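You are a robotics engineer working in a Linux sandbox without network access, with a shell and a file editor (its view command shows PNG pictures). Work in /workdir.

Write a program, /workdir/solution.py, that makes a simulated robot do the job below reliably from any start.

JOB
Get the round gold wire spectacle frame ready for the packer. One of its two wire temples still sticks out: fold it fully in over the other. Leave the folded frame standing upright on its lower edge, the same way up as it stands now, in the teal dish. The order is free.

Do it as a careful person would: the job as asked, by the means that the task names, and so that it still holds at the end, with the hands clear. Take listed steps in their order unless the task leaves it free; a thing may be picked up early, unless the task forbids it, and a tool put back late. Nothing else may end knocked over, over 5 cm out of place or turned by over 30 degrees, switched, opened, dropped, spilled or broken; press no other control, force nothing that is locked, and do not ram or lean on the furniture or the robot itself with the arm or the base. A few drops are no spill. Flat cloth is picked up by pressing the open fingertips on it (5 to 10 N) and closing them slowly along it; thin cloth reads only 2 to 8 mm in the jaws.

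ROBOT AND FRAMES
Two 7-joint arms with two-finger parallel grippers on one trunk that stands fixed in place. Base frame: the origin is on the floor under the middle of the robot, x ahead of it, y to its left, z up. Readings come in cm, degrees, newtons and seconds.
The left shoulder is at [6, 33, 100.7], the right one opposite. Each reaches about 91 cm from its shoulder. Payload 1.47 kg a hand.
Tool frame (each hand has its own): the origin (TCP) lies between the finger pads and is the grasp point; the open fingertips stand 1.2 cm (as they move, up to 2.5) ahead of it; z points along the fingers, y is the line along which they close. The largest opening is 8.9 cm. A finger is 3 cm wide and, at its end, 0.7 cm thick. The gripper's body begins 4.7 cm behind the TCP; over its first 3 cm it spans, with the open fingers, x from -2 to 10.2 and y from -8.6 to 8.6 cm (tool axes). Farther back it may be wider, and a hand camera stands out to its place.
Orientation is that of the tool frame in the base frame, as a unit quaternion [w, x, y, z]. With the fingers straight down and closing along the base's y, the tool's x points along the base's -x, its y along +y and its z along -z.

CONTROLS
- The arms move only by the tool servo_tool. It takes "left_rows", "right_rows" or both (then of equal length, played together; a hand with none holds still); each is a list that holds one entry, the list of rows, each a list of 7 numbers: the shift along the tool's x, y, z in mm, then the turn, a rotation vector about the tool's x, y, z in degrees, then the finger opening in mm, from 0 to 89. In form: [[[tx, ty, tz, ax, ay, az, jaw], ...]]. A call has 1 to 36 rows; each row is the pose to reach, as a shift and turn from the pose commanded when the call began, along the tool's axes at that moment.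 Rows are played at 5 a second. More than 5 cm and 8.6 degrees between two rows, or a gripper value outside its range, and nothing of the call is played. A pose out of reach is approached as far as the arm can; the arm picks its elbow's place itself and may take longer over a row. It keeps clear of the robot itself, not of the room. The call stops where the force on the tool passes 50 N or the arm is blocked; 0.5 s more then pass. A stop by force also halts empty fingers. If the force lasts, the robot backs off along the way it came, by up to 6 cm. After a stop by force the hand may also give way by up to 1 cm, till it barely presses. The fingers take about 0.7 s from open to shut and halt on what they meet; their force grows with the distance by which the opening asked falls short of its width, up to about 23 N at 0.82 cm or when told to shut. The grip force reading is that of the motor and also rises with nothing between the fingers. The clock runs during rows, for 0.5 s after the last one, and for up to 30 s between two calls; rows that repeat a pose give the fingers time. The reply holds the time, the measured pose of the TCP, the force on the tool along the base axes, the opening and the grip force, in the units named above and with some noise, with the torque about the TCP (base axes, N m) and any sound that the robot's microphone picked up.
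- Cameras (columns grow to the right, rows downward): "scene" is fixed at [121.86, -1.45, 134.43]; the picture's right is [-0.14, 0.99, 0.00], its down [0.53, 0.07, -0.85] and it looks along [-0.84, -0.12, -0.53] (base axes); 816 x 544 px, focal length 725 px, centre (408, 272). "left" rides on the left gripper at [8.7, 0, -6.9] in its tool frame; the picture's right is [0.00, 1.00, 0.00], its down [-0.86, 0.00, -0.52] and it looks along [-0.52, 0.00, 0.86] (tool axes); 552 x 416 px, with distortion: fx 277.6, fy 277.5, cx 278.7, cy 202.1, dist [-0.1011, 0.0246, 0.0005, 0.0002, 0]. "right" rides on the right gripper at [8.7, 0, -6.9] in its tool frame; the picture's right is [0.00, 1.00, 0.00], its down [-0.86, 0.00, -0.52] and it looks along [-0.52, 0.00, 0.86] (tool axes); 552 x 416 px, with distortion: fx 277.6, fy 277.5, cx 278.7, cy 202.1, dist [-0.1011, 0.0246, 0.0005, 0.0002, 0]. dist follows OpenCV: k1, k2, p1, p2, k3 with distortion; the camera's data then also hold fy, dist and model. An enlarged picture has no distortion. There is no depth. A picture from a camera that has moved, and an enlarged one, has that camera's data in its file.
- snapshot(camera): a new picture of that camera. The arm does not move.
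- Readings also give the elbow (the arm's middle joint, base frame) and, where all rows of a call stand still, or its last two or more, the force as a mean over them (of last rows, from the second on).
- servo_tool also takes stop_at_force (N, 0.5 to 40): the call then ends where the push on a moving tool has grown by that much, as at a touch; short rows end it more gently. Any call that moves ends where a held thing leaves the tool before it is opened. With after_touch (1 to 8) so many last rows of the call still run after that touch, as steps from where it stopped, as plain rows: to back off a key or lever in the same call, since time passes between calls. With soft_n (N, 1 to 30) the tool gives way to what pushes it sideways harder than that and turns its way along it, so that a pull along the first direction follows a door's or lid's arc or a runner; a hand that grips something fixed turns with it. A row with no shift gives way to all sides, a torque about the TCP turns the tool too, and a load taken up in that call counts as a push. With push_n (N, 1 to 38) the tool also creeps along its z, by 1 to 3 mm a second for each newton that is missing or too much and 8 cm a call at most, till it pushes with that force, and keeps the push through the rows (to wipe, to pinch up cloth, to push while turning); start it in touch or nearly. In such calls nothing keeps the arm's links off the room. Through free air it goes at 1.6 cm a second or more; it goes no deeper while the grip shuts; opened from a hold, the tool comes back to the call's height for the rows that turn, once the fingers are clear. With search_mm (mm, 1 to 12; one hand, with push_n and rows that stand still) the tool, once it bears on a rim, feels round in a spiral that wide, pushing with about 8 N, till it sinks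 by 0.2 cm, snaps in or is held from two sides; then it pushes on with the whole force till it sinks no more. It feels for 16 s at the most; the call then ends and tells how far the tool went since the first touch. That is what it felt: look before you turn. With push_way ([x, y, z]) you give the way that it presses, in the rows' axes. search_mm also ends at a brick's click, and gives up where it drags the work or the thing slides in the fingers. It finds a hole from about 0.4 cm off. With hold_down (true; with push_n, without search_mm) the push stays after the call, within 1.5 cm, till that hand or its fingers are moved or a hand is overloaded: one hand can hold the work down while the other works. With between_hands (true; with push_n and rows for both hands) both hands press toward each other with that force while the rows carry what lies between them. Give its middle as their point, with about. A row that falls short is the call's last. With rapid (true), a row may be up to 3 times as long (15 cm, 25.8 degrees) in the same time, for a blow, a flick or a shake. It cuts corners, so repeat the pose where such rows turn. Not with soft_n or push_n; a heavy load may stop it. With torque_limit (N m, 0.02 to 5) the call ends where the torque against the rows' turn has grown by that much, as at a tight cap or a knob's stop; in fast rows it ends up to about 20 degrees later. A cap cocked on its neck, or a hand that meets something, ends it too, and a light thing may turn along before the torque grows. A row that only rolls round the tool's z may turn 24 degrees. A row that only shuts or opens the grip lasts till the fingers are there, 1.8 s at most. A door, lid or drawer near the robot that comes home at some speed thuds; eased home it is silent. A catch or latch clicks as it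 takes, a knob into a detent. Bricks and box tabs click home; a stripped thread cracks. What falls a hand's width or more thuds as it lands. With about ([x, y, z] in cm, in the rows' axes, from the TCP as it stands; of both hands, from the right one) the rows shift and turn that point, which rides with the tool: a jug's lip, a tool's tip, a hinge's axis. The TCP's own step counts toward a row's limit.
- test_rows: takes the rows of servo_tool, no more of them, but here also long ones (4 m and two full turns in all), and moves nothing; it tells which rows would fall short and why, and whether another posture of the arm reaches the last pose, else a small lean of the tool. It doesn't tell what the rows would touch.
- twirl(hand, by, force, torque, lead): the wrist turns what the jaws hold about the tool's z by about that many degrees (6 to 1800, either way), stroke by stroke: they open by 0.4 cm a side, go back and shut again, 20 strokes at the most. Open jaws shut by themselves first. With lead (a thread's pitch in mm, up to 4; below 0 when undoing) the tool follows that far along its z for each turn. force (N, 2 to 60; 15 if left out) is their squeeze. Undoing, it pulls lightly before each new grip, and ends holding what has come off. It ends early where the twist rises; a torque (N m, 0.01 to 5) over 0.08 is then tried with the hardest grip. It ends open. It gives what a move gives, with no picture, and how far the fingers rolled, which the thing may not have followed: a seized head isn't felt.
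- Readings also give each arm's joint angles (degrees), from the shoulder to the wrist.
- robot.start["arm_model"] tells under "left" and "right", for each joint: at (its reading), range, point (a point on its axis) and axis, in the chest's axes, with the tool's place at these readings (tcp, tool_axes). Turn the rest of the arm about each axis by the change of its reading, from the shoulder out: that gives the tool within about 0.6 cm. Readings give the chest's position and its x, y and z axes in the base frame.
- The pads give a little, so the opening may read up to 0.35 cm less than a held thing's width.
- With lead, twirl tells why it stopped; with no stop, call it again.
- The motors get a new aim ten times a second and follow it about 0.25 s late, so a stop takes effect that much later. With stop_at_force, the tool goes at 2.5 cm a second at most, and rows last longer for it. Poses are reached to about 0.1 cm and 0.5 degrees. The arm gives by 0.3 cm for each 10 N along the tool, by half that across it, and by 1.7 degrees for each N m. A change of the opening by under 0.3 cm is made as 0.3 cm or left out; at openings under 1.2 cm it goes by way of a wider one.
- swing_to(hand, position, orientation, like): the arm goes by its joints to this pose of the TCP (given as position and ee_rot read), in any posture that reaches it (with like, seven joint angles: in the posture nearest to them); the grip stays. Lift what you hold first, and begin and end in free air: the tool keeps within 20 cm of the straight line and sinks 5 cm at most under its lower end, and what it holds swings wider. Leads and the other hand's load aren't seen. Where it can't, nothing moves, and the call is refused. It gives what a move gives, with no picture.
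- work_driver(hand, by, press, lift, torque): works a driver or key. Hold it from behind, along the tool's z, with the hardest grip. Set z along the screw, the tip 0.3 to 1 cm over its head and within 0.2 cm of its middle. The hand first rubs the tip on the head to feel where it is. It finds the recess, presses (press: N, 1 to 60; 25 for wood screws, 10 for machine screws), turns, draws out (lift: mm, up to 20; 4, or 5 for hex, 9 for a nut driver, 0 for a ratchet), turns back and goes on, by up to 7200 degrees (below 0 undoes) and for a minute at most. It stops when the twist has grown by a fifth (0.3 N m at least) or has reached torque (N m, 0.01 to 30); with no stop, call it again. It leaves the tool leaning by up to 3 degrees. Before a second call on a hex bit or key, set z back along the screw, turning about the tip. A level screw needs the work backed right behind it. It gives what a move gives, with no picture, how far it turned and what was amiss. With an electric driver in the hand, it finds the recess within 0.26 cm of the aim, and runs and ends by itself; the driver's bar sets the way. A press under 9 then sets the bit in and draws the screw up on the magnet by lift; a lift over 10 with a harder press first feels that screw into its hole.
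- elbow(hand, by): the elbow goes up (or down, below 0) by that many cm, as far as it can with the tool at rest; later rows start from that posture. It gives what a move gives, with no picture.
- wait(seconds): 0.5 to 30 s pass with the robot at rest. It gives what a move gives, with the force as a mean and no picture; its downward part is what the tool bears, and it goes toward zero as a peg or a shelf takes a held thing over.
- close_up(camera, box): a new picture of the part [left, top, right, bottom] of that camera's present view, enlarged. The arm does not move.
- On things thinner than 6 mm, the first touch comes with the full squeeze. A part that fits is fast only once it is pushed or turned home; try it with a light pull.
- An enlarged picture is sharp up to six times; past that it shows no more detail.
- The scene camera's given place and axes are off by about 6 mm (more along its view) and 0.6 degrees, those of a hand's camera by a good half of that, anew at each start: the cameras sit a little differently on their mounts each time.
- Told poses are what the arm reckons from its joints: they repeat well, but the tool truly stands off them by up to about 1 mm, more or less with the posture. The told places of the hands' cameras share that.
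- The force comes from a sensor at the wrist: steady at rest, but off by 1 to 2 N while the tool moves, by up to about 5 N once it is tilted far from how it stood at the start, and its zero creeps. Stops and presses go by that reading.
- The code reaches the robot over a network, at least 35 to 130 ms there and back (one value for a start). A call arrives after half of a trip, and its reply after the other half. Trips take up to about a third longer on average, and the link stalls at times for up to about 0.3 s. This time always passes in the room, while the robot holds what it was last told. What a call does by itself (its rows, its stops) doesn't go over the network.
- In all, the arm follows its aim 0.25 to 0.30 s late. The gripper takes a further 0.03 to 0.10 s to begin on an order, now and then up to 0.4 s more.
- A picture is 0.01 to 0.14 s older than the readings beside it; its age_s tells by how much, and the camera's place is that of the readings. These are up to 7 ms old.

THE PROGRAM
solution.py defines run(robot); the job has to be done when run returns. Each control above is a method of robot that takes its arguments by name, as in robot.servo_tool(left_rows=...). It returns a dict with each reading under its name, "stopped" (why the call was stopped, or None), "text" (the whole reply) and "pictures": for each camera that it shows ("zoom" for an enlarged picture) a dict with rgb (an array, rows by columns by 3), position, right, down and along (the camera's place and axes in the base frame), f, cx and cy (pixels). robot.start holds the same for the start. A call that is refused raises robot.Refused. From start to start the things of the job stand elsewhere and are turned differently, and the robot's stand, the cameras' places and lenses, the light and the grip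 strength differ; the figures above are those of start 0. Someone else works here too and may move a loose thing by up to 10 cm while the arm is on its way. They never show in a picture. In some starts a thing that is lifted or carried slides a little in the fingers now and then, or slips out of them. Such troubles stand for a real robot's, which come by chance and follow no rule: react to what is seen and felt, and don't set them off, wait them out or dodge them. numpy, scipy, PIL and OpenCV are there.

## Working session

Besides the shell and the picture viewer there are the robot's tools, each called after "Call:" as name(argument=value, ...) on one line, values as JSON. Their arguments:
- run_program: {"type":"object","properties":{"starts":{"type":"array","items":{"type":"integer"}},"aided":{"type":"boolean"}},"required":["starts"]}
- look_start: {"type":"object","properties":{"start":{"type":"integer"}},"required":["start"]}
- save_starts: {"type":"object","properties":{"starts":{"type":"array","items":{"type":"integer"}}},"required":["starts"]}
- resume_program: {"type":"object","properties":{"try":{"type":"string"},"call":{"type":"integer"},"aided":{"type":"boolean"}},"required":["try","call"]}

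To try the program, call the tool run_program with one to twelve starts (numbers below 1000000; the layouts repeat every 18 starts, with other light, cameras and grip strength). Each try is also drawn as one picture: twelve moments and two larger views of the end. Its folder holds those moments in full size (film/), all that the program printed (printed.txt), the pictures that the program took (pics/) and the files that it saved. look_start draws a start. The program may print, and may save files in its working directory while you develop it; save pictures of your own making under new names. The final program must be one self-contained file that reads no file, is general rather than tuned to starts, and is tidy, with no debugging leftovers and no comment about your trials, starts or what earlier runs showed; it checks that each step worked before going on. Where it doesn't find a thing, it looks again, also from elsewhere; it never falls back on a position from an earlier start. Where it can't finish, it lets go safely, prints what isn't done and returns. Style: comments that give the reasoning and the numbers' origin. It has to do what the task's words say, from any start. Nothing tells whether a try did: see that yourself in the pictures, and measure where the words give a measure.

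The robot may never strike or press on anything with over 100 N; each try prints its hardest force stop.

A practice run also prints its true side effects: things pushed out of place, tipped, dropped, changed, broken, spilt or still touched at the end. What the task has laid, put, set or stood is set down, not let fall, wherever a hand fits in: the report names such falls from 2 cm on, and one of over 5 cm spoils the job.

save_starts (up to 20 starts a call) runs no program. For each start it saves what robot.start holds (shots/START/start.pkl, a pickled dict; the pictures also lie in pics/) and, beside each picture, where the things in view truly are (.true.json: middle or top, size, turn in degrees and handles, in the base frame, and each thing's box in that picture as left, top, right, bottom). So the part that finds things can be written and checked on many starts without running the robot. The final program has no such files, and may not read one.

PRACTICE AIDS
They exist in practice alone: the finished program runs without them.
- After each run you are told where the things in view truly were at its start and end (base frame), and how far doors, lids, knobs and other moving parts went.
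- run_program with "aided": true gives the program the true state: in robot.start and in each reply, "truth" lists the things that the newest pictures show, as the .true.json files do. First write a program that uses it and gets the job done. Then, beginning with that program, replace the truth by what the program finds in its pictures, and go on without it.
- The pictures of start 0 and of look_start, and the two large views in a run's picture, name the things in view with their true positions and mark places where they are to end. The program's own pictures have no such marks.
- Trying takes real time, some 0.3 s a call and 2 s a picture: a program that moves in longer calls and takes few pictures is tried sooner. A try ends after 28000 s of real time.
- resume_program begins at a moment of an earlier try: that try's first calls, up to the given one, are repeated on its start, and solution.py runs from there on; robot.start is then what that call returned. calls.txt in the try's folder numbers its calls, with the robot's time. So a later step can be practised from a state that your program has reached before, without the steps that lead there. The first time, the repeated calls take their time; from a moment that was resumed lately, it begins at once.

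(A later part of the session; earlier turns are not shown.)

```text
    c [('left ', {'centre': [69.2, -7.9, 82.4], 'now': 89.7}), ('right', {'centre': [61.8, -14.0, 82.4], 'now': 0.0}), ('round', {'centre': [59.9, -13.8, 82.2], 'yaw': -21.0, 'tilt': 0, 'foot_top_z': [80.0, 84.4]})]

start 6: the program ran to its end; ended at 29 s after 22 calls; force stops 0; side effects: none; picture: runs/006_start6/film.png
truly, at the start (base frame, cm): left temple middle [47.8, -12.0, 82.4], turned to 90.0 degrees (shut 8.0, open 90.0); round spectacle frame middle [56.1, -4.7, 82.2], turned 168.0 degrees; washed dish middle [53.0, 12.0, 81.1], turned 0.0 degrees; parts scale tare button middle [63.3, 20.5, 84.5], slid to -0.0 (shut 0.0, open 0.4); right temple middle [54.2, -4.8, 82.4], turned to 0.0 degrees (shut 0.0, open 90.0); parts scale power switch middle [63.1, 40.0, 83.5], turned to -0.0 degrees (shut 0.0, open 20.0); glasses case lid middle [51.0, -40.0, 84.8], turned to -0.0 degrees (shut 0.0, open 100.0); white inner box middle [49.0, 15.8, 64.8], turned -90.0 degrees; glasses case middle [51.0, -40.0, 81.4], turned -90.0 degrees; packing bench left drawer middle [57.0, 25.0, 64.8], slid to 0.0 (shut 0.0, open 34.0); white inner box middle [49.0, 34.2, 64.8], turned -90.0 degrees; parts scale pan middle [82.0, 30.0, 88.8], slid to -0.0 (shut -0.1, open 1.2)
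truly, at the end (base frame, cm): left temple middle [48.2, -12.5, 82.4], turned to 90.0 degrees (shut 8.0, open 90.0); round spectacle frame middle [56.1, -4.8, 82.2], turned 171.0 degrees; washed dish middle [53.0, 12.0, 81.1], turned 0.0 degrees; right temple middle [54.3, -5.0, 82.4], turned to 0.0 degrees (shut 0.0, open 90.0); parts scale tare button middle [63.3, 20.5, 84.5], slid to -0.0 (shut 0.0, open 0.4); glasses case lid middle [51.0, -40.0, 84.8], turned to -0.0 degrees (shut 0.0, open 100.0); parts scale power switch middle [63.1, 40.0, 83.5], turned to -0.0 degrees (shut 0.0, open 20.0); glasses case middle [51.0, -40.0, 81.4], turned -90.0 degrees; packing bench left drawer middle [57.0, 25.0, 64.8], slid to 0.0 (shut 0.0, open 34.0); parts scale pan middle [82.0, 30.0, 88.8], slid to -0.0 (shut -0.1, open 1.2)
truly, parts that move: left temple turns from 8 (shut) to 90 (open) degrees: 90 at the start, 90 to 90 on the way, 90 at the end; parts scale tare button slides from 0 (shut) to 4 (open) mm: -0 at the start, -0 to -0 on the way, -0 at the end; right temple turns from 0 (shut) to 90 (open) degrees: 0 at the start, 0 to 0 on the way, 0 at the end; parts scale power switch turns from 0 (shut) to 20 (open) degrees: -0 at the start, -0 to -0 on the way, -0 at the end; glasses case lid turns from 0 (shut) to 100 (open) degrees: -0 at the start, -0 to -0 on the way, -0 at the end; packing bench left drawer slides from 0 (shut) to 340 (open) mm: 0 at the start, 0 to 0 on the way, 0 at the end; parts scale pan slides from -1 (shut) to 12 (open) mm: -0 at the start, -0 to -0 on the way, -0 at the end; bar code reader power switch turns from 0 (shut) to 20 (open) degrees: -0 at the start, -0 to -0 on the way, -0 at the end
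71 -5.52 84.9 ] err 0.10 0.4  F=[0.0, -0.1, 0.2] w=3.43 ff=0.0 q7=28/39 st=53.5 []
t=8.8 right [59.71 -5.52 84.9 ] err 0.07 0.3  F=[-0.3, 0.0, 0.1] w=1.65 ff=0.1 q7=28/39 st=53.6 []
t=9.8 right [59.71 -5.52 84.9 ] err 0.07 0.3  F=[0.6, 0.7, 1.1] w=1.08 ff=28.0 q7=28/39 st=53.4 []
REL [-3.8  0.   5. ] [1. 0. 2.] 90.0 0 [80.0, 84.4]
t=10.7 right [59.71 -5.52 85.3 ] err 0.16 0.3  F=[-0.1, 0.2, -0.6] w=1.08 ff=28.2 q7=28/39 st=53.6 []
REL [-3.7  0.   5. ] [0. 0. 1.] 90.0 1 [80.2, 84.7]
t=12.1 right [59.71 -5.52 88.1 ] err 0.13 0.1  F=[-0.1, -0.1, -0.4] w=1.08 ff=27.9 q7=29/39 st=54.1 []
REL [-3.8  0.   4.9] [1. 0. 1.] 90.0 1 [83.2, 87.7]
t=13.5 right [59.71 -8.52 88.1 ] err 0.07 0.4  F=[-0.2, 0.2, -0.4] w=1.08 ff=27.8 q7=26/37 st=52.6 []
REL [-3.7 -0.   4.9] [1. 0. 2.] 90.0 0 [83.0, 87.5]
t=15.4 right [59.71 -2.52 88.1 ] err 0.06 0.4  F=[0.1, 0.0, -0.4] w=1.08 ff=28.0 q7=31/42 st=55.6 []
REL [-3.7 -0.   4.9] [1. 0. 2.] 90.0 1 [83.1, 87.7]
t=17.2 right [59.71 -8.52 88.1 ] err 0.07 0.2  F=[0.0, 0.0, 0.1] w=1.08 ff=28.1 q7=26/37 st=52.8 []
REL [-3.8  0.   5. ] [1. 0. 2.] 90.0 1 [83.2, 87.6]
t=19.0 right [59.71 -2.52 88.1 ] err 0.08 0.3  F=[-0.2, 0.0, -0.4] w=1.08 ff=27.6 q7=32/42 st=55.5 []
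REL [-3.7  0.   4.9] [1. 0. 2.] 90.0 1 [83.0, 87.5]
t=20.9 right [59.71 -8.52 88.1 ] err 0.10 0.4  F=[0.1, 0.3, -0.1] w=1.08 ff=28.2 q7=25/36 st=52.8 []
REL [-3.8  0.   5. ] [1. 0. 2.] 90.0 1 [83.1, 87.7]
t=22.9 right [59.71 -2.52 88.1 ] err 0.11 0.3  F=[0.0, 0.2, -0.4] w=1.08 ff=27.7 q7=31/42 st=55.4 []
REL [-3.8  0.1  4.9] [1. 0. 2.] 90.0 1 [83.0, 87.5]
t=24.2 right [59.71 -5.52 88.1 ] err 0.05 0.5  F=[-0.1, 0.2, -0.4] w=1.08 ff=28.6 q7=29/40 st=54.2 []
REL [-3.7  0.   5. ] [1. 0. 2.] 90.0 1 [83.2, 87.7]
t=25.6 right [59.71 -5.52 85.1 ] err 0.06 0.4  F=[-0.3, 0.0, -0.1] w=1.08 ff=27.8 q7=28/39 st=53.5 []
REL [-3.7  0.   4.9] [1. 0. 3.] 90.0 1 [80.1, 84.6]
    b [('left ', {'centre': [48.0, -12.5, 82.7], 'now': 90.0}), ('right', {'centre': [54.2, -5.0, 82.5], 'now': -0.0}), ('round', {'centre': [56.0, -4.9, 82.3], 'yaw': 170.0, 'tilt': 1, 'foot_top_z': [80.1, 84.6]})]
t=26.9 right [59.75 -5.57 85.1 ] err 0.03 0.0  F=[-0.1, 0.1, 0.1] w=1.51 ff=0.0 q7=28/39 st=53.5 []
t=28.9 right [59.71 -5.52 92.9 ] err 0.06 0.3  F=[0.0, 0.1, -0.1] w=1.51 ff=0.1 q7=30/39 st=55.3 []
    c [('left ', {'centre': [48.2, -12.5, 82.4], 'now': 90.0}), ('right', {'centre': [54.3, -5.0, 82.4], 'now': 0.0}), ('round', {'centre': [56.1, -4.8, 82.2], 'yaw': 171.0, 'tilt': 0, 'foot_top_z': [80.0, 84.4]})]

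start 9: the program ran to its end; ended at 29 s after 22 calls; force stops 0; side effects: none; picture: runs/006_start9/film.png
truly, at the start (base frame, cm): left temple middle [81.3, -44.9, 82.4], turned to 90.0 degrees (shut 8.0, open 90.0); round spectacle frame middle [81.3, -33.9, 82.2], turned -144.0 degrees; washed dish middle [73.0, 12.0, 81.1], turned 0.0 degrees; glasses case lid middle [71.0, -40.0, 84.8], turned to -0.0 degrees (shut 0.0, open 100.0); glasses case middle [71.0, -40.0, 81.4], turned -90.0 degrees
truly, at the end (base frame, cm): left temple middle [81.4, -45.1, 82.4], turned to 82.7 degrees (shut 8.0, open 90.0); round spectacle frame middle [81.4, -34.7, 82.2], turned -148.0 degrees; washed dish middle [73.0, 12.0, 81.1], turned 0.0 degrees; right temple middle [80.3, -36.3, 82.4], turned to 1.8 degrees (shut 0.0, open 90.0); glasses case lid middle [71.0, -40.1, 84.8], turned to -0.0 degrees (shut 0.0, open 100.0); glasses case middle [71.0, -40.1, 81.4], turned -90.0 degrees; label printer power switch middle [95.2, -57.2, 84.1], turned to -0.0 degrees (shut 0.0, open 20.0)
truly, parts that move: left temple turns from 8 (shut) to 90 (open) degrees: 90 at the start, 82.6 to 90 on the way, 82.7 at the end; glasses case lid turns from 0 (shut) to 100 (open) degrees: -0 at the start, -0 to -0 on the way, -0 at the end; right temple turns from 0 (shut) to 90 (open) degrees: 0 at the start, 0 to 2.1 on the way, 1.8 at the end; label printer power switch turns from 0 (shut) to 20 (open) degrees: -0 at the start, -0 to -0 on the way, -0 at the end; bar code reader power switch turns from 0 (shut) to 20 (open) degrees: -0 at the start, -0 to -0 on the way, -0 at the end
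.5 []
t=7.9 right [ 77.34 -36.88  84.57] err 0.60 0.4  F=[0.1, 4.6, 9.9] w=1.68 ff=2.5 q7=-84/-49 st=55.4 []
t=9.0 right [ 77.34 -36.88  84.57] err 0.52 0.9  F=[0.2, 8.3, 11.9] w=0.31 ff=25.2 q7=-85/-49 st=55.2 []
REL [1.5 0.5 6.4] [ 2.  0. -4.] 87.0 1 [80.0, 84.6]
t=10.0 right [ 77.34 -36.88  84.97] err 0.13 0.2  F=[1.2, 7.7, 11.2] w=0.31 ff=25.4 q7=-84/-49 st=55.4 []
REL [1.5 0.5 6.5] [ 2.  0. -4.] 85.0 0 [80.0, 84.4]
t=11.5 right [ 77.34 -36.88  87.77] err 1.16 1.4  F=[-0.4, 0.5, -0.2] w=0.31 ff=25.0 q7=-81/-47 st=55.6 []
REL [1.5 0.5 6.4] [ 2. -1. -4.] 82.7 0 [81.9, 86.4]
t=13.1 right [ 77.34 -33.88  87.77] err 0.09 0.3  F=[-0.2, 0.7, -0.4] w=0.31 ff=25.1 q7=-80/-45 st=55.2 []
REL [1.3 0.6 6.6] [ 2.  1. -4.] 82.7 1 [82.5, 87.2]
t=15.0 right [ 77.34 -39.88  87.77] err 0.08 0.2  F=[-0.3, 0.6, -0.3] w=0.31 ff=25.1 q7=-84/-50 st=56.1 []
REL [1.3 0.6 6.7] [ 2.  1. -4.] 82.7 1 [82.5, 87.2]
t=16.9 right [ 77.34 -33.88  87.77] err 0.04 0.3  F=[-0.4, 0.6, -0.5] w=0.31 ff=24.9 q7=-80/-45 st=55.1 []
REL [1.3 0.5 6.7] [ 2.  1. -4.] 82.7 1 [82.6, 87.2]
t=18.7 right [ 77.34 -39.88  87.77] err 0.06 0.4  F=[-0.2, 0.4, 0.0] w=0.31 ff=25.4 q7=-83/-50 st=56.2 []
REL [1.3 0.5 6.6] [ 2.  1. -4.] 82.7 1 [82.5, 87.3]
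t=20.8 right [ 77.34 -33.88  87.77] err 0.09 0.3  F=[-0.4, 0.4, -0.2] w=0.31 ff=25.0 q7=-80/-45 st=55.2 []
REL [1.4 0.5 6.7] [ 2.  1. -3.] 82.7 1 [82.5, 87.3]
t=22.8 right [ 77.34 -39.88  87.77] err 0.08 0.3  F=[-0.3, 0.8, -0.2] w=0.31 ff=25.1 q7=-84/-51 st=56.2 []
REL [1.4 0.6 6.7] [ 3.  1. -4.] 82.7 1 [82.5, 87.2]
t=24.3 right [ 77.34 -36.88  87.77] err 0.04 0.3  F=[-0.3, 0.6, -0.1] w=0.31 ff=24.6 q7=-82/-47 st=55.6 []
REL [1.3 0.5 6.6] [ 2.  1. -4.] 82.7 1 [82.5, 87.3]
t=25.7 right [ 77.34 -36.88  84.77] err 0.26 0.7  F=[0.3, -0.3, 2.6] w=0.31 ff=25.0 q7=-85/-49 st=55.2 []
REL [1.4 0.5 6.6] [ 2.  1. -4.] 82.7 0 [80.0, 84.4]
    b [('left ', {'centre': [81.3, -45.1, 82.5], 'now': 82.7}), ('right', {'centre': [80.1, -36.1, 82.4], 'now': 0.0}), ('round', {'centre': [81.4, -34.7, 82.2], 'yaw': -148.0, 'tilt': 0, 'foot_top_z': [80.0, 84.4]})]
t=27.1 right [ 77.4  -36.96  85.  ] err 0.19 0.6  F=[-1.0, 0.3, 1.8] w=1.48 ff=0.1 q7=-85/-49 st=55.2 []
t=29.2 right [ 77.34 -36.88  92.57] err 0.17 0.4  F=[-0.3, 0.9, -0.2] w=1.48 ff=0.1 q7=-78/-46 st=56.4 []
    c [('left ', {'centre': [81.4, -45.1, 82.4], 'now': 82.7}), ('right', {'centre': [80.3, -36.3, 82.4], 'now': 1.8}), ('round', {'centre': [81.4, -34.7, 82.2], 'yaw': -148.0, 'tilt': 0, 'foot_top_z': [80.0, 84.4]})]

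start 10: the program ran to its end; ended at 32 s after 23 calls; force stops 0; side effects: none; picture: runs/006_start10/film.png
truly, at the start (base frame, cm): left temple middle [79.8, -48.2, 82.4], turned to 90.0 degrees (shut 8.0, open 90.0); round spectacle frame middle [75.7, -38.0, 82.2], turned -121.0 degrees; washed dish middle [68.0, 7.0, 81.1], turned 0.0 degrees; glasses case lid middle [66.0, -45.0, 84.8], turned to -0.0 degrees (shut 0.0, open 100.0); parts scale tare button middle [78.3, 15.5, 84.5], slid to -0.0 (shut 0.0, open 0.4); glasses case middle [66.0, -45.0, 81.4], turned -90.0 degrees
truly, at the end (base frame, cm): left temple middle [79.8, -48.5, 82.4], turned to 87.1 degrees (shut 8.0, open 90.0); round spectacle frame middle [76.3, -38.3, 82.2], turned -126.0 degrees; washed dish middle [68.0, 7.0, 81.1], turned 0.0 degrees; right temple middle [75.6, -40.1, 82.4], turned to 0.2 degrees (shut 0.0, open 90.0); glasses case lid middle [66.0, -45.0, 84.8], turned to -0.0 degrees (shut 0.0, open 100.0); glasses case middle [66.0, -45.0, 81.4], turned -90.0 degrees; label printer power switch middle [90.2, -62.2, 84.1], turned to -0.0 degrees (shut 0.0, open 20.0); parts scale tare button middle [78.3, 15.5, 84.5], slid to -0.0 (shut 0.0, open 0.4); bar code reader power switch middle [108.9, -16.0, 85.8], turned to -0.0 degrees (shut 0.0, open 20.0)
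truly, parts that move: left temple turns from 8 (shut) to 90 (open) degrees: 90 at the start, 87.1 to 90 on the way, 87.1 at the end; glasses case lid turns from 0 (shut) to 100 (open) degrees: -0 at the start, -0 to -0 on the way, -0 at the end; parts scale tare button slides from 0 (shut) to 4 (open) mm: -0 at the start, -0 to -0 on the way, -0 at the end; right temple turns from 0 (shut) to 90 (open) degrees: 0 at the start, 0 to 0.2 on the way, 0.2 at the end; label printer power switch turns from 0 (shut) to 20 (open) degrees: -0 at the start, -0 to -0 on the way, -0 at the end; label printer lid turns from 0 (shut) to 98 (open) degrees: -0 at the start, -0 to -0 on the way, -0 at the end; bar code reader power switch turns from 0 (shut) to 20 (open) degrees: -0 at the start, -0 to -0 on the way, -0 at the end
1.2 right [ 73.14 -42.24  84.57] err 0.13 0.4  F=[-0.2, -0.4, 0.3] w=1.57 ff=0.1 q7=-68/-76 st=56.5 []
t=12.2 right [ 73.14 -42.24  84.57] err 0.07 0.5  F=[-1.1, -1.0, 1.5] w=0.32 ff=25.2 q7=-68/-76 st=56.3 []
REL [2.1 0.5 6.5] [ 3. -0. -4.] 87.1 1 [80.0, 84.5]
t=13.2 right [ 73.14 -42.24  84.97] err 0.08 0.2  F=[-0.3, -0.5, 0.3] w=0.32 ff=25.0 q7=-68/-75 st=56.5 []
REL [2.1 0.5 6.5] [ 2. -0. -3.] 87.1 0 [80.3, 84.8]
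t=14.6 right [ 73.14 -42.24  87.77] err 0.10 0.2  F=[-0.3, -0.5, 0.2] w=0.32 ff=24.9 q7=-68/-75 st=56.7 []
REL [2.1 0.6 6.4] [ 2.  0. -4.] 87.1 0 [83.2, 87.7]
t=16.0 right [ 73.14 -39.24  87.77] err 0.09 0.2  F=[-0.2, -0.3, 0.3] w=0.32 ff=24.8 q7=-65/-72 st=55.9 []
REL [2.  0.5 6.4] [ 2.  0. -4.] 87.1 0 [83.1, 87.6]
t=18.0 right [ 73.14 -45.24  87.77] err 0.09 0.3  F=[-0.4, -0.3, 0.1] w=0.32 ff=24.8 q7=-70/-77 st=57.7 []
REL [2.1 0.5 6.4] [ 2.  0. -3.] 87.1 0 [83.1, 87.6]
t=20.0 right [ 73.14 -39.24  87.77] err 0.01 0.4  F=[-0.3, -0.5, 0.3] w=0.32 ff=25.2 q7=-65/-72 st=55.9 []
REL [2.  0.5 6.4] [ 2.  0. -4.] 87.1 0 [83.1, 87.6]
t=21.8 right [ 73.14 -45.24  87.77] err 0.08 0.2  F=[-0.4, -0.8, 0.2] w=0.32 ff=24.4 q7=-70/-77 st=57.7 []
REL [2.1 0.6 6.5] [ 3. -0. -4.] 87.1 0 [83.2, 87.6]
t=23.6 right [ 73.14 -39.24  87.77] err 0.06 0.3  F=[-0.7, -0.8, 0.5] w=0.32 ff=25.1 q7=-65/-72 st=55.8 []
REL [2.1 0.5 6.5] [ 2. -0. -4.] 87.1 0 [83.2, 87.6]
t=25.4 right [ 73.14 -45.24  87.77] err 0.10 0.4  F=[-0.4, -0.5, 0.2] w=0.32 ff=24.4 q7=-70/-77 st=58.0 []
REL [2.1 0.5 6.4] [ 2.  0. -4.] 87.1 0 [83.2, 87.7]
t=26.8 right [ 73.14 -42.24  87.77] err 0.13 0.2  F=[-0.5, -0.7, 0.4] w=0.32 ff=24.9 q7=-68/-74 st=56.6 []
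REL [2.1 0.5 6.5] [ 2. -0. -3.] 87.1 0 [83.2, 87.6]
t=28.2 right [ 73.14 -42.24  84.77] err 0.07 0.4  F=[-0.7, -1.0, 0.4] w=0.32 ff=24.9 q7=-68/-75 st=56.3 []
REL [2.  0.5 6.5] [ 2.  0. -4.] 87.1 0 [80.2, 84.7]
    b [('left ', {'centre': [79.8, -48.5, 82.6], 'now': 87.1}), ('right', {'centre': [75.6, -40.1, 82.6], 'now': 0.2}), ('round', {'centre': [76.3, -38.3, 82.4], 'yaw': -126.0, 'tilt': 0, 'foot_top_z': [80.2, 84.6]})]
t=29.6 right [ 73.14 -42.29  84.81] err 0.05 0.0  F=[-0.6, -0.6, 0.5] w=1.47 ff=0.0 q7=-68/-76 st=56.3 []
t=31.6 right [ 73.14 -42.24  92.57] err 0.04 0.5  F=[-0.3, -0.3, 0.6] w=1.47 ff=0.0 q7=-66/-72 st=57.7 []
    c [('left ', {'centre': [79.8, -48.5, 82.4], 'now': 87.1}), ('right', {'centre': [75.6, -40.1, 82.4], 'now': 0.2}), ('round', {'centre': [76.3, -38.3, 82.2], 'yaw': -126.0, 'tilt': 0, 'foot_top_z': [80.0, 84.4]})]

start 11: the program ran to its end; ended at 29 s after 22 calls; force stops 0; side effects: none; picture: runs/006_start11/film.png
truly, at the start (base frame, cm): left temple middle [62.8, -16.8, 82.4], turned to 90.0 degrees (shut 8.0, open 90.0); round spectacle frame middle [70.1, -8.4, 82.2], turned 176.0 degrees; washed dish middle [58.0, 7.0, 81.1], turned 0.0 degrees; glasses case lid middle [56.0, -45.0, 84.8], turned to -0.0 degrees (shut 0.0, open 100.0); right temple middle [68.2, -8.7, 82.4], turned to 0.0 degrees (shut 0.0, open 90.0); glasses case middle [56.0, -45.0, 81.4], turned -90.0 degrees; parts scale tare button middle [68.3, 15.5, 84.5], slid to -0.0 (shut 0.0, open 0.4)
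truly, at the end (base frame, cm): left temple middle [63.1, -17.2, 82.4], turned to 89.6 degrees (shut 8.0, open 90.0); round spectacle frame middle [70.1, -8.6, 82.2], turned 177.0 degrees; washed dish middle [58.0, 7.0, 81.1], turned 0.0 degrees; right temple middle [68.3, -9.0, 82.4], turned to 0.0 degrees (shut 0.0, open 90.0); parts scale tare button middle [68.3, 15.5, 84.5], slid to -0.0 (shut 0.0, open 0.4); bar code reader power switch middle [98.9, -16.0, 85.8], turned to -0.0 degrees (shut 0.0, open 20.0); parts scale pan middle [87.0, 25.0, 88.8], slid to -0.0 (shut -0.1, open 1.2); white inner box middle [54.0, 10.8, 64.8], turned -90.0 degrees; glasses case lid middle [56.0, -45.0, 84.8], turned to -0.0 degrees (shut 0.0, open 100.0); packing bench left drawer middle [62.0, 20.0, 64.8], slid to 0.0 (shut 0.0, open 34.0); glasses case middle [56.0, -45.0, 81.4], turned -90.0 degrees; parts scale power switch middle [68.2, 35.0, 83.5], turned to -0.0 degrees (shut 0.0, open 20.0)
truly, parts that move: left temple turns from 8 (shut) to 90 (open) degrees: 90 at the start, 89.6 to 90 on the way, 89.6 at the end; glasses case lid turns from 0 (shut) to 100 (open) degrees: -0 at the start, -0 to -0 on the way, -0 at the end; right temple turns from 0 (shut) to 90 (open) degrees: 0 at the start, 0 to 0 on the way, 0 at the end; parts scale tare button slides from 0 (shut) to 4 (open) mm: -0 at the start, -0 to -0 on the way, -0 at the end; bar code reader power switch turns from 0 (shut) to 20 (open) degrees: -0 at the start, -0 to -0 on the way, -0 at the end; parts scale pan slides from -1 (shut) to 12 (open) mm: -0 at the start, -0 to -0 on the way, -0 at the end; packing bench left drawer slides from 0 (shut) to 340 (open) mm: 0 at the start, 0 to 0 on the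 way, 0 at the end; parts scale power switch turns from 0 (shut) to 20 (open) degrees: -0 at the start, -0 to -0 on the way, -0 at the end
06 0.1  F=[0.3, -0.1, 0.1] w=3.39 ff=0.1 q7=-0/28 st=56.6 []
t=8.7 right [72.93 -8.66 84.75] err 0.06 0.1  F=[0.3, -0.1, 0.1] w=1.6 ff=0.0 q7=-0/28 st=56.6 []
t=9.7 right [72.93 -8.66 84.75] err 0.09 0.1  F=[0.2, 0.2, 0.0] w=1.09 ff=27.7 q7=-0/28 st=56.7 []
REL [-4.2  0.1  3.5] [-0. -0.  1.] 89.9 0 [80.0, 84.5]
t=10.6 right [72.93 -8.66 85.15] err 0.11 0.1  F=[0.2, 0.1, -0.3] w=1.09 ff=27.8 q7=-0/28 st=56.6 []
REL [-4.2  0.1  3.5] [-0. -0.  1.] 89.9 0 [80.3, 84.8]
t=12.0 right [72.93 -8.66 87.95] err 0.06 0.4  F=[0.3, 0.0, -0.1] w=1.09 ff=28.3 q7=1/27 st=56.9 []
REL [-4.3  0.1  3.5] [-1. -0.  2.] 89.9 0 [83.3, 87.7]
t=13.4 right [ 72.93 -11.66  87.95] err 0.05 0.1  F=[0.2, 0.1, 0.1] w=1.09 ff=27.9 q7=-4/25 st=55.8 []
REL [-4.2  0.2  3.5] [-0.  0.  1.] 89.9 0 [83.1, 87.6]
t=15.2 right [72.93 -5.66 87.95] err 0.04 0.2  F=[0.2, 0.2, 0.1] w=1.09 ff=27.9 q7=5/30 st=58.2 []
REL [-4.3  0.1  3.5] [-1.  0.  1.] 89.9 0 [83.2, 87.7]
t=17.0 right [ 72.93 -11.66  87.95] err 0.02 0.2  F=[0.3, 0.2, 0.0] w=1.09 ff=28.4 q7=-3/25 st=55.9 []
REL [-4.3  0.1  3.5] [-1.  0.  1.] 89.9 0 [83.2, 87.6]
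t=18.9 right [72.93 -5.66 87.95] err 0.06 0.2  F=[0.1, 0.2, -0.2] w=1.09 ff=28.3 q7=4/30 st=58.2 []
REL [-4.3  0.2  3.5] [-0.  0.  1.] 89.9 0 [83.2, 87.6]
t=20.9 right [ 72.93 -11.66  87.95] err 0.11 0.4  F=[0.1, 0.1, -0.2] w=1.09 ff=28.0 q7=-3/25 st=55.8 []
REL [-4.3  0.2  3.5] [-0.  0.  1.] 89.9 0 [83.2, 87.6]
t=22.7 right [72.93 -5.66 87.95] err 0.04 0.1  F=[0.3, 0.2, 0.0] w=1.09 ff=27.8 q7=5/30 st=58.2 []
REL [-4.3  0.2  3.4] [-0.  0.  2.] 89.9 0 [83.2, 87.7]
t=24.1 right [72.93 -8.66 87.95] err 0.06 0.1  F=[0.0, 0.1, 0.0] w=1.09 ff=27.8 q7=1/27 st=57.0 []
REL [-4.3  0.2  3.4] [-0.  0.  2.] 89.9 0 [83.2, 87.6]
t=25.5 right [72.93 -8.66 84.95] err 0.13 0.5  F=[0.1, 0.0, 0.2] w=1.09 ff=28.2 q7=-1/28 st=56.5 []
REL [-4.3  0.1  3.4] [-0. -0.  2.] 89.9 0 [80.1, 84.6]
    b [('left ', {'centre': [63.1, -17.2, 82.6], 'now': 89.9}), ('right', {'centre': [68.2, -9.0, 82.6], 'now': -0.0}), ('round', {'centre': [70.0, -8.6, 82.4], 'yaw': 178.0, 'tilt': 0, 'foot_top_z': [80.1, 84.6]})]
t=26.8 right [72.85 -8.73 84.87] err 0.15 0.0  F=[0.2, -0.1, 0.3] w=1.52 ff=0.0 q7=-1/28 st=56.6 []
t=28.8 right [72.93 -8.66 92.75] err 0.02 0.1  F=[0.1, 0.2, 0.0] w=1.52 ff=0.1 q7=2/27 st=57.8 []
    c [('left ', {'centre': [63.1, -17.2, 82.4], 'now': 89.6}), ('right', {'centre': [68.3, -9.0, 82.4], 'now': 0.0}), ('round', {'centre': [70.1, -8.6, 82.2], 'yaw': 177.0, 'tilt': 0, 'foot_top_z': [80.0, 84.4]})]

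start 12: the program ran to its end; ended at 29 s after 22 calls; force stops 0; side effects: none; picture: runs/006_start12/film.png
truly, at the start (base frame, cm): left temple middle [78.9, -7.1, 82.4], turned to 90.0 degrees (shut 8.0, open 90.0); round spectacle frame middle [83.1, -17.3, 82.2], turned 59.0 degrees; washed dish middle [68.0, 7.0, 81.1], turned 0.0 degrees; glasses case lid middle [66.0, -45.0, 84.8], turned to -0.0 degrees (shut 0.0, open 100.0); glasses case middle [66.0, -45.0, 81.4], turned -90.0 degrees
truly, at the end (base frame, cm): left temple middle [78.7, -7.1, 82.4], turned to 90.0 degrees (shut 8.0, open 90.0); round spectacle frame middle [83.0, -17.3, 82.2], turned 60.0 degrees; washed dish middle [68.0, 7.0, 81.1], turned 0.0 degrees; right temple middle [83.5, -15.5, 82.4], turned to 0.0 degrees (shut 0.0, open 90.0); glasses case lid middle [66.0, -45.0, 84.8], turned to -0.0 degrees (shut 0.0, open 100.0); bar code reader power switch middle [108.9, -16.0, 85.8], turned to -0.0 degrees (shut 0.0, open 20.0); glasses case middle [66.0, -45.0, 81.4], turned -90.0 degrees; parts scale tare button middle [78.3, 15.5, 84.5], slid to -0.0 (shut 0.0, open 0.4); label printer power switch middle [90.2, -62.2, 84.1], turned to -0.0 degrees (shut 0.0, open 20.0)
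truly, parts that move: left temple turns from 8 (shut) to 90 (open) degrees: 90 at the start, 90 to 90 on the way, 90 at the end; glasses case lid turns from 0 (shut) to 100 (open) degrees: -0 at the start, -0 to -0 on the way, -0 at the end; right temple turns from 0 (shut) to 90 (open) degrees: 0 at the start, 0 to 0 on the way, 0 at the end; bar code reader power switch turns from 0 (shut) to 20 (open) degrees: -0 at the start, -0 to -0 on the way, -0 at the end; parts scale tare button slides from 0 (shut) to 4 (open) mm: -0 at the start, -0 to -0 on the way, -0 at the end; label printer power switch turns from 0 (shut) to 20 (open) degrees: -0 at the start, -0 to -0 on the way, -0 at the end
 []
t=7.4 right [ 80.49 -21.5   84.57] err 0.05 0.5  F=[0.2, 0.4, 0.1] w=1.59 ff=0.2 q7=-86/-60 st=60.9 []
t=8.4 right [ 80.49 -21.5   84.57] err 0.05 0.3  F=[0.5, 0.5, 0.4] w=1.04 ff=27.9 q7=-86/-59 st=60.8 []
REL [ 2.  -0.   6.4] [-1.  0. -0.] 90.0 1 [80.0, 84.4]
t=9.4 right [ 80.49 -21.5   84.97] err 0.05 0.4  F=[0.3, 0.4, 0.1] w=1.04 ff=27.8 q7=-85/-59 st=60.9 []
REL [ 2.1 -0.   6.4] [-1. -0. -0.] 90.0 0 [80.4, 84.9]
t=10.8 right [ 80.49 -21.5   87.77] err 0.08 0.4  F=[0.3, 0.4, -0.2] w=1.04 ff=27.7 q7=-83/-59 st=61.3 []
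REL [ 2.1 -0.   6.5] [-1. -0.  0.] 90.0 1 [83.2, 87.7]
t=12.3 right [ 80.49 -24.5   87.77] err 0.06 0.3  F=[0.1, 0.4, 0.2] w=1.04 ff=27.8 q7=-86/-61 st=61.0 []
REL [2.1 0.  6.4] [-1. -0. -0.] 90.0 0 [83.2, 87.7]
t=14.3 right [ 80.49 -18.5   87.77] err 0.04 0.3  F=[0.4, 0.1, 0.0] w=1.04 ff=27.5 q7=-81/-56 st=61.1 []
REL [ 2.1 -0.   6.4] [-1. -0. -0.] 90.0 0 [83.2, 87.7]
t=16.3 right [ 80.49 -24.5   87.77] err 0.08 0.7  F=[0.4, 0.1, -0.2] w=1.04 ff=27.6 q7=-86/-61 st=61.2 []
REL [ 2.  -0.   6.4] [-0.  0. -0.] 90.0 1 [83.1, 87.7]
t=18.3 right [ 80.49 -18.5   87.77] err 0.06 0.3  F=[0.3, 0.7, 0.1] w=1.04 ff=28.3 q7=-81/-56 st=61.3 []
REL [2.1 0.  6.4] [-1. -0. -0.] 90.0 1 [83.2, 87.6]
t=20.3 right [ 80.49 -24.5   87.77] err 0.13 0.4  F=[0.2, 0.1, -0.3] w=1.04 ff=27.6 q7=-86/-61 st=61.1 []
REL [ 2.1 -0.   6.5] [-1. -0.  1.] 90.0 0 [83.3, 87.7]
t=22.3 right [ 80.49 -18.5   87.77] err 0.10 0.4  F=[0.5, 0.2, -0.2] w=1.04 ff=27.2 q7=-81/-56 st=61.3 []
REL [ 2.1 -0.   6.4] [-1.  0.  1.] 90.0 0 [83.1, 87.6]
t=23.8 right [ 80.49 -21.5   87.77] err 0.08 0.3  F=[0.2, 0.4, -0.1] w=1.04 ff=27.9 q7=-84/-58 st=61.1 []
REL [ 2.  -0.   6.4] [-0. -0.  0.] 90.0 0 [83.2, 87.7]
t=25.2 right [ 80.49 -21.5   84.77] err 0.07 0.4  F=[0.2, 0.3, 0.2] w=1.04 ff=28.3 q7=-86/-59 st=60.8 []
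REL [2.  0.  6.4] [-1. -0.  1.] 90.0 1 [80.2, 84.8]
    b [('left ', {'centre': [78.8, -7.1, 82.8], 'now': 90.0}), ('right', {'centre': [83.6, -15.5, 82.7], 'now': -0.0}), ('round', {'centre': [83.1, -17.3, 82.5], 'yaw': 59.0, 'tilt': 1, 'foot_top_z': [80.2, 84.7]})]
t=26.9 right [ 80.48 -21.53  84.83] err 0.02 0.0  F=[0.2, 0.3, 0.2] w=1.52 ff=0.0 q7=-86/-59 st=60.8 []
t=28.9 right [ 80.49 -21.5   92.57] err 0.06 0.3  F=[0.0, 0.0, 0.2] w=1.52 ff=0.1 q7=-80/-56 st=61.8 []
    c [('left ', {'centre': [78.7, -7.1, 82.4], 'now': 90.0}), ('right', {'centre': [83.5, -15.5, 82.4], 'now': 0.0}), ('round', {'centre': [83.0, -17.3, 82.2], 'yaw': 60.0, 'tilt': 0, 'foot_top_z': [80.0, 84.4]})]

start 15: the program ran to its end; ended at 31 s after 22 calls; force stops 0; side effects: none; picture: runs/006_start15/film.png
truly, at the start (base frame, cm): left temple middle [65.8, -35.2, 82.4], turned to 90.0 degrees (shut 8.0, open 90.0); round spectacle frame middle [74.9, -29.0, 82.2], turned 161.0 degrees; washed dish middle [68.0, 2.0, 81.1], turned 0.0 degrees; glasses case lid middle [66.0, -50.0, 84.8], turned to -0.0 degrees (shut 0.0, open 100.0); parts scale tare button middle [78.3, 10.5, 84.5], slid to -0.0 (shut 0.0, open 0.4); glasses case middle [66.0, -50.0, 81.4], turned -90.0 degrees; white inner box middle [64.0, 5.8, 64.8], turned -90.0 degrees; right temple middle [73.0, -28.8, 82.4], turned to 0.0 degrees (shut 0.0, open 90.0); white inner box middle [64.0, 24.2, 64.8], turned -90.0 degrees
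truly, at the end (base frame, cm): left temple middle [65.6, -35.6, 82.4], turned to 89.8 degrees (shut 8.0, open 90.0); round spectacle frame middle [74.4, -29.1, 82.2], turned 163.0 degrees; washed dish middle [68.0, 2.0, 81.1], turned 0.0 degrees; right temple middle [72.6, -29.0, 82.4], turned to 0.0 degrees (shut 0.0, open 90.0); glasses case lid middle [66.0, -50.7, 84.8], turned to -0.0 degrees (shut 0.0, open 100.0); glasses case middle [66.0, -50.7, 81.4], turned -89.0 degrees; parts scale tare button middle [78.3, 10.5, 84.5], slid to -0.0 (shut 0.0, open 0.4); white inner box middle [64.0, 5.8, 64.8], turned -90.0 degrees; label printer power switch middle [90.2, -67.2, 84.1], turned to -0.0 degrees (shut 0.0, open 20.0); white inner box middle [64.0, 24.2, 64.8], turned -90.0 degrees
truly, parts that move: left temple turns from 8 (shut) to 90 (open) degrees: 90 at the start, 89.8 to 90 on the way, 89.8 at the end; glasses case lid turns from 0 (shut) to 100 (open) degrees: -0 at the start, -0 to -0 on the way, -0 at the end; parts scale tare button slides from 0 (shut) to 4 (open) mm: -0 at the start, -0 to -0 on the way, -0 at the end; right temple turns from 0 (shut) to 90 (open) degrees: 0 at the start, 0 to 0 on the way, 0 at the end; label printer power switch turns from 0 (shut) to 20 (open) degrees: -0 at the start, -0 to -0 on the way, -0 at the end
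t=56.7 []
t=9.1 right [ 77.57 -29.98  84.75] err 0.09 0.3  F=[0.2, 0.2, -0.6] w=1.6 ff=0.0 q7=-3/25 st=56.9 []
t=10.1 right [ 77.57 -29.98  84.75] err 0.08 0.3  F=[1.2, -0.4, 1.1] w=1.07 ff=28.3 q7=-4/25 st=56.9 []
REL [-4.4  0.   3.5] [-1.  0.  1.] 90.0 0 [80.0, 84.4]
t=11.1 right [ 77.57 -29.98  85.15] err 0.14 0.7  F=[0.2, 0.1, -0.8] w=1.07 ff=27.5 q7=-4/24 st=57.0 []
REL [-4.4  0.   3.6] [-1. -0.  1.] 90.0 1 [80.2, 84.7]
t=12.5 right [ 77.57 -29.98  87.95] err 0.05 0.2  F=[0.4, 0.1, -0.5] w=1.07 ff=27.3 q7=-3/25 st=57.2 []
REL [-4.4  0.1  3.5] [-0.  0.  1.] 90.0 0 [83.2, 87.6]
t=13.9 right [ 77.57 -32.98  87.95] err 0.05 0.2  F=[0.2, 0.3, -0.7] w=1.07 ff=28.0 q7=-6/22 st=57.0 []
REL [-4.4  0.1  3.6] [-0.  0.  1.] 90.0 0 [83.1, 87.5]
t=15.9 right [ 77.57 -26.98  87.95] err 0.05 0.3  F=[0.6, 0.0, -0.8] w=1.07 ff=28.2 q7=0/27 st=57.5 []
REL [-4.4  0.1  3.5] [-1.  0.  1.] 90.0 0 [83.0, 87.5]
t=17.9 right [ 77.57 -32.98  87.95] err 0.03 0.4  F=[-0.2, 0.6, -0.9] w=1.07 ff=27.4 q7=-6/22 st=57.0 []
REL [-4.4  0.1  3.6] [-0.  0.  1.] 90.0 0 [83.1, 87.6]
t=19.7 right [ 77.57 -26.98  87.95] err 0.06 0.4  F=[0.2, -0.1, -0.6] w=1.07 ff=27.9 q7=0/27 st=57.6 []
REL [-4.3  0.1  3.5] [-1. -0.  1.] 90.0 0 [83.1, 87.6]
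t=21.7 right [ 77.57 -32.98  87.95] err 0.09 0.3  F=[0.3, 0.8, -0.7] w=1.05 ff=28.2 q7=-6/21 st=56.9 []
REL [-4.6  0.1  3.6] [-0. -2.  2.] 90.0 2 [82.7, 87.7]
t=23.8 right [ 77.57 -26.98  87.95] err 0.06 0.3  F=[0.1, 0.4, -0.7] w=1.05 ff=28.5 q7=1/27 st=57.6 []
REL [-4.7  0.1  3.6] [-0. -2.  2.] 90.0 2 [82.8, 87.7]
t=25.2 right [ 77.57 -29.98  87.95] err 0.06 0.4  F=[-0.1, 0.0, -0.7] w=1.05 ff=27.9 q7=-3/25 st=57.2 []
REL [-4.6  0.2  3.6] [-0. -2.  1.] 90.0 3 [82.7, 87.8]
t=26.6 right [ 77.57 -29.98  84.95] err 0.08 0.4  F=[0.8, -0.4, 0.6] w=1.05 ff=27.7 q7=-4/24 st=56.9 []
REL [-4.7  0.1  3.5] [-0. -2.  2.] 90.0 1 [80.0, 84.7]
    b [('left ', {'centre': [65.5, -35.6, 82.4], 'now': 90.0}), ('right', {'centre': [72.6, -29.0, 82.5], 'now': -0.0}), ('round', {'centre': [74.4, -29.1, 82.3], 'yaw': 163.0, 'tilt': 1, 'foot_top_z': [80.0, 84.7]})]
t=28.2 right [ 77.56 -30.05  84.99] err 0.02 0.1  F=[0.2, 0.1, -0.7] w=1.48 ff=0.1 q7=-4/24 st=56.9 []
t=30.7 right [ 77.57 -29.98  92.75] err 0.07 0.1  F=[0.2, 0.5, 0.0] w=1.48 ff=0.0 q7=-1/24 st=58.1 []
    c [('left ', {'centre': [65.6, -35.6, 82.4], 'now': 89.8}), ('right', {'centre': [72.6, -29.0, 82.4], 'now': 0.0}), ('round', {'centre': [74.4, -29.1, 82.2], 'yaw': 163.0, 'tilt': 0, 'foot_top_z': [80.0, 84.4]})]

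start 16: the program ran to its end; ended at 30 s after 22 calls; force stops 0; side effects: none; picture: runs/006_start16/film.png
truly, at the start (base frame, cm): left temple middle [69.5, -10.6, 82.4], turned to 90.0 degrees (shut 8.0, open 90.0); round spectacle frame middle [76.2, -1.8, 82.2], turned 179.0 degrees; washed dish middle [73.0, 22.0, 81.1], turned 0.0 degrees; marker pen middle [69.0, -92.0, 80.9], turned -70.0 degrees; glasses case lid middle [70.0, -70.8, 66.9], turned to -0.0 degrees (shut 0.0, open 100.0)
truly, at the end (base frame, cm): left temple middle [69.2, -10.6, 82.4], turned to 87.6 degrees (shut 8.0, open 90.0); round spectacle frame middle [76.1, -2.3, 82.2], turned 175.0 degrees; washed dish middle [73.0, 22.0, 81.1], turned 0.0 degrees; right temple middle [74.3, -2.6, 82.4], turned to 0.1 degrees (shut 0.0, open 90.0); glasses case lid middle [71.0, -30.0, 84.8], turned to -0.0 degrees (shut 0.0, open 100.0); glasses case middle [71.0, -30.0, 81.4], turned -90.0 degrees; marker pen middle [69.0, -92.0, 80.9], turned -70.0 degrees; glasses case lid middle [70.0, -70.8, 66.9], turned to -0.0 degrees (shut 0.0, open 100.0); bar code reader power switch middle [113.9, -1.0, 85.8], turned to -0.0 degrees (shut 0.0, open 20.0)
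truly, parts that move: left temple turns from 8 (shut) to 90 (open) degrees: 90 at the start, 87.6 to 90 on the way, 87.6 at the end; glasses case lid turns from 0 (shut) to 100 (open) degrees: -0 at the start, -0 to -0 on the way, -0 at the end; right temple turns from 0 (shut) to 90 (open) degrees: 0 at the start, 0 to 0.1 on the way, 0.1 at the end; glasses case lid turns from 0 (shut) to 100 (open) degrees: -0 at the start, -0 to -0 on the way, -0 at the end; parts scale tare button slides from 0 (shut) to 4 (open) mm: -0 at the start, -0 to -0 on the way, -0 at the end; glasses case lid turns from 0 (shut) to 100 (open) degrees: -0 at the start, -0 to -0 on the way, -0 at the end; bar code reader power switch turns from 0 (shut) to 20 (open) degrees: -0 at the start, -0 to -0 on the way, -0 at the end; packing bench left drawer slides from 0 (shut) to 340 (open) mm: 0 at the start, 0 to 0 on the way, 0 at the end
57] err 0.10 0.2  F=[0.3, 1.1, -0.2] w=3.39 ff=0.0 q7=-15/-34 st=56.3 []
t=9.0 left [71.25 -1.78 84.57] err 0.11 0.2  F=[0.0, 1.2, 0.0] w=1.61 ff=0.0 q7=-16/-35 st=56.5 []
t=10.0 left [71.25 -1.78 84.57] err 0.06 0.2  F=[0.5, 1.2, 0.2] w=0.32 ff=22.8 q7=-15/-35 st=56.4 []
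REL [1.9 0.5 6.4] [ 2.  0. -4.] 87.6 0 [80.0, 84.4]
t=11.0 left [71.25 -1.78 84.97] err 0.08 0.3  F=[0.2, 0.8, -0.1] w=0.32 ff=22.8 q7=-15/-34 st=56.4 []
REL [2.  0.6 6.4] [ 3. -0. -4.] 87.6 0 [80.3, 84.7]
t=12.4 left [71.25 -1.78 87.77] err 0.06 0.2  F=[0.2, 1.0, 0.2] w=0.32 ff=22.9 q7=-15/-34 st=56.6 []
REL [2.  0.6 6.4] [ 2.  0. -4.] 87.6 0 [83.2, 87.6]
t=13.8 left [71.25  1.22 87.77] err 0.06 0.2  F=[0.2, 0.9, -0.1] w=0.32 ff=23.3 q7=-12/-32 st=55.0 []
REL [1.9 0.5 6.4] [ 2.  0. -4.] 87.6 0 [83.2, 87.6]
t=15.8 left [71.25 -4.78 87.77] err 0.06 0.3  F=[0.0, 0.9, -0.2] w=0.32 ff=23.3 q7=-19/-36 st=58.2 []
REL [2.  0.6 6.4] [ 2.  0. -4.] 87.6 0 [83.2, 87.7]
t=17.9 left [71.25  1.22 87.77] err 0.05 0.2  F=[-0.1, 0.6, -0.3] w=0.32 ff=23.3 q7=-11/-32 st=55.0 []
REL [2.  0.5 6.4] [ 2.  0. -3.] 87.6 0 [83.2, 87.6]
t=19.9 left [71.25 -4.78 87.77] err 0.04 0.2  F=[-0.2, 0.7, -0.4] w=0.32 ff=22.7 q7=-19/-36 st=58.3 []
REL [1.9 0.5 6.4] [ 2.  0. -4.] 87.6 0 [83.2, 87.6]
t=21.9 left [71.25  1.22 87.77] err 0.06 0.6  F=[0.1, 1.0, -0.1] w=0.32 ff=22.9 q7=-10/-31 st=55.0 []
REL [2.  0.5 6.4] [ 3. -0. -4.] 87.6 1 [83.1, 87.6]
t=23.9 left [71.25 -4.78 87.77] err 0.06 0.0  F=[-0.2, 0.9, -0.4] w=0.32 ff=23.0 q7=-19/-36 st=58.2 []
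REL [1.9 0.6 6.4] [ 2.  0. -4.] 87.6 0 [83.1, 87.6]
t=25.3 left [71.25 -1.78 87.77] err 0.05 0.0  F=[0.1, 0.6, -0.3] w=0.32 ff=23.3 q7=-16/-34 st=56.6 []
REL [2.  0.5 6.4] [ 2.  0. -4.] 87.6 0 [83.2, 87.6]
t=26.7 left [71.25 -1.78 84.77] err 0.05 0.1  F=[0.0, 0.9, -0.1] w=0.32 ff=23.2 q7=-15/-35 st=56.4 []
REL [1.9 0.5 6.4] [ 2.  0. -4.] 87.6 0 [80.2, 84.6]
    b [('left ', {'centre': [69.2, -10.6, 82.6], 'now': 87.6}), ('right', {'centre': [74.3, -2.7, 82.6], 'now': 0.1}), ('round', {'centre': [76.1, -2.3, 82.4], 'yaw': 175.0, 'tilt': 0, 'foot_top_z': [80.2, 84.6]})]
t=28.0 left [71.25 -1.73 84.78] err 0.02 0.1  F=[0.1, 0.9, -0.3] w=1.47 ff=0.1 q7=-15/-35 st=56.4 []
t=30.0 left [71.25 -1.78 92.57] err 0.08 0.0  F=[-0.2, 0.8, -0.4] w=1.47 ff=0.0 q7=-16/-33 st=57.3 []
    c [('left ', {'centre': [69.2, -10.6, 82.4], 'now': 87.6}), ('right', {'centre': [74.3, -2.6, 82.4], 'now': 0.1}), ('round', {'centre': [76.1, -2.3, 82.2], 'yaw': 175.0, 'tilt': 0, 'foot_top_z': [80.0, 84.4]})]
```

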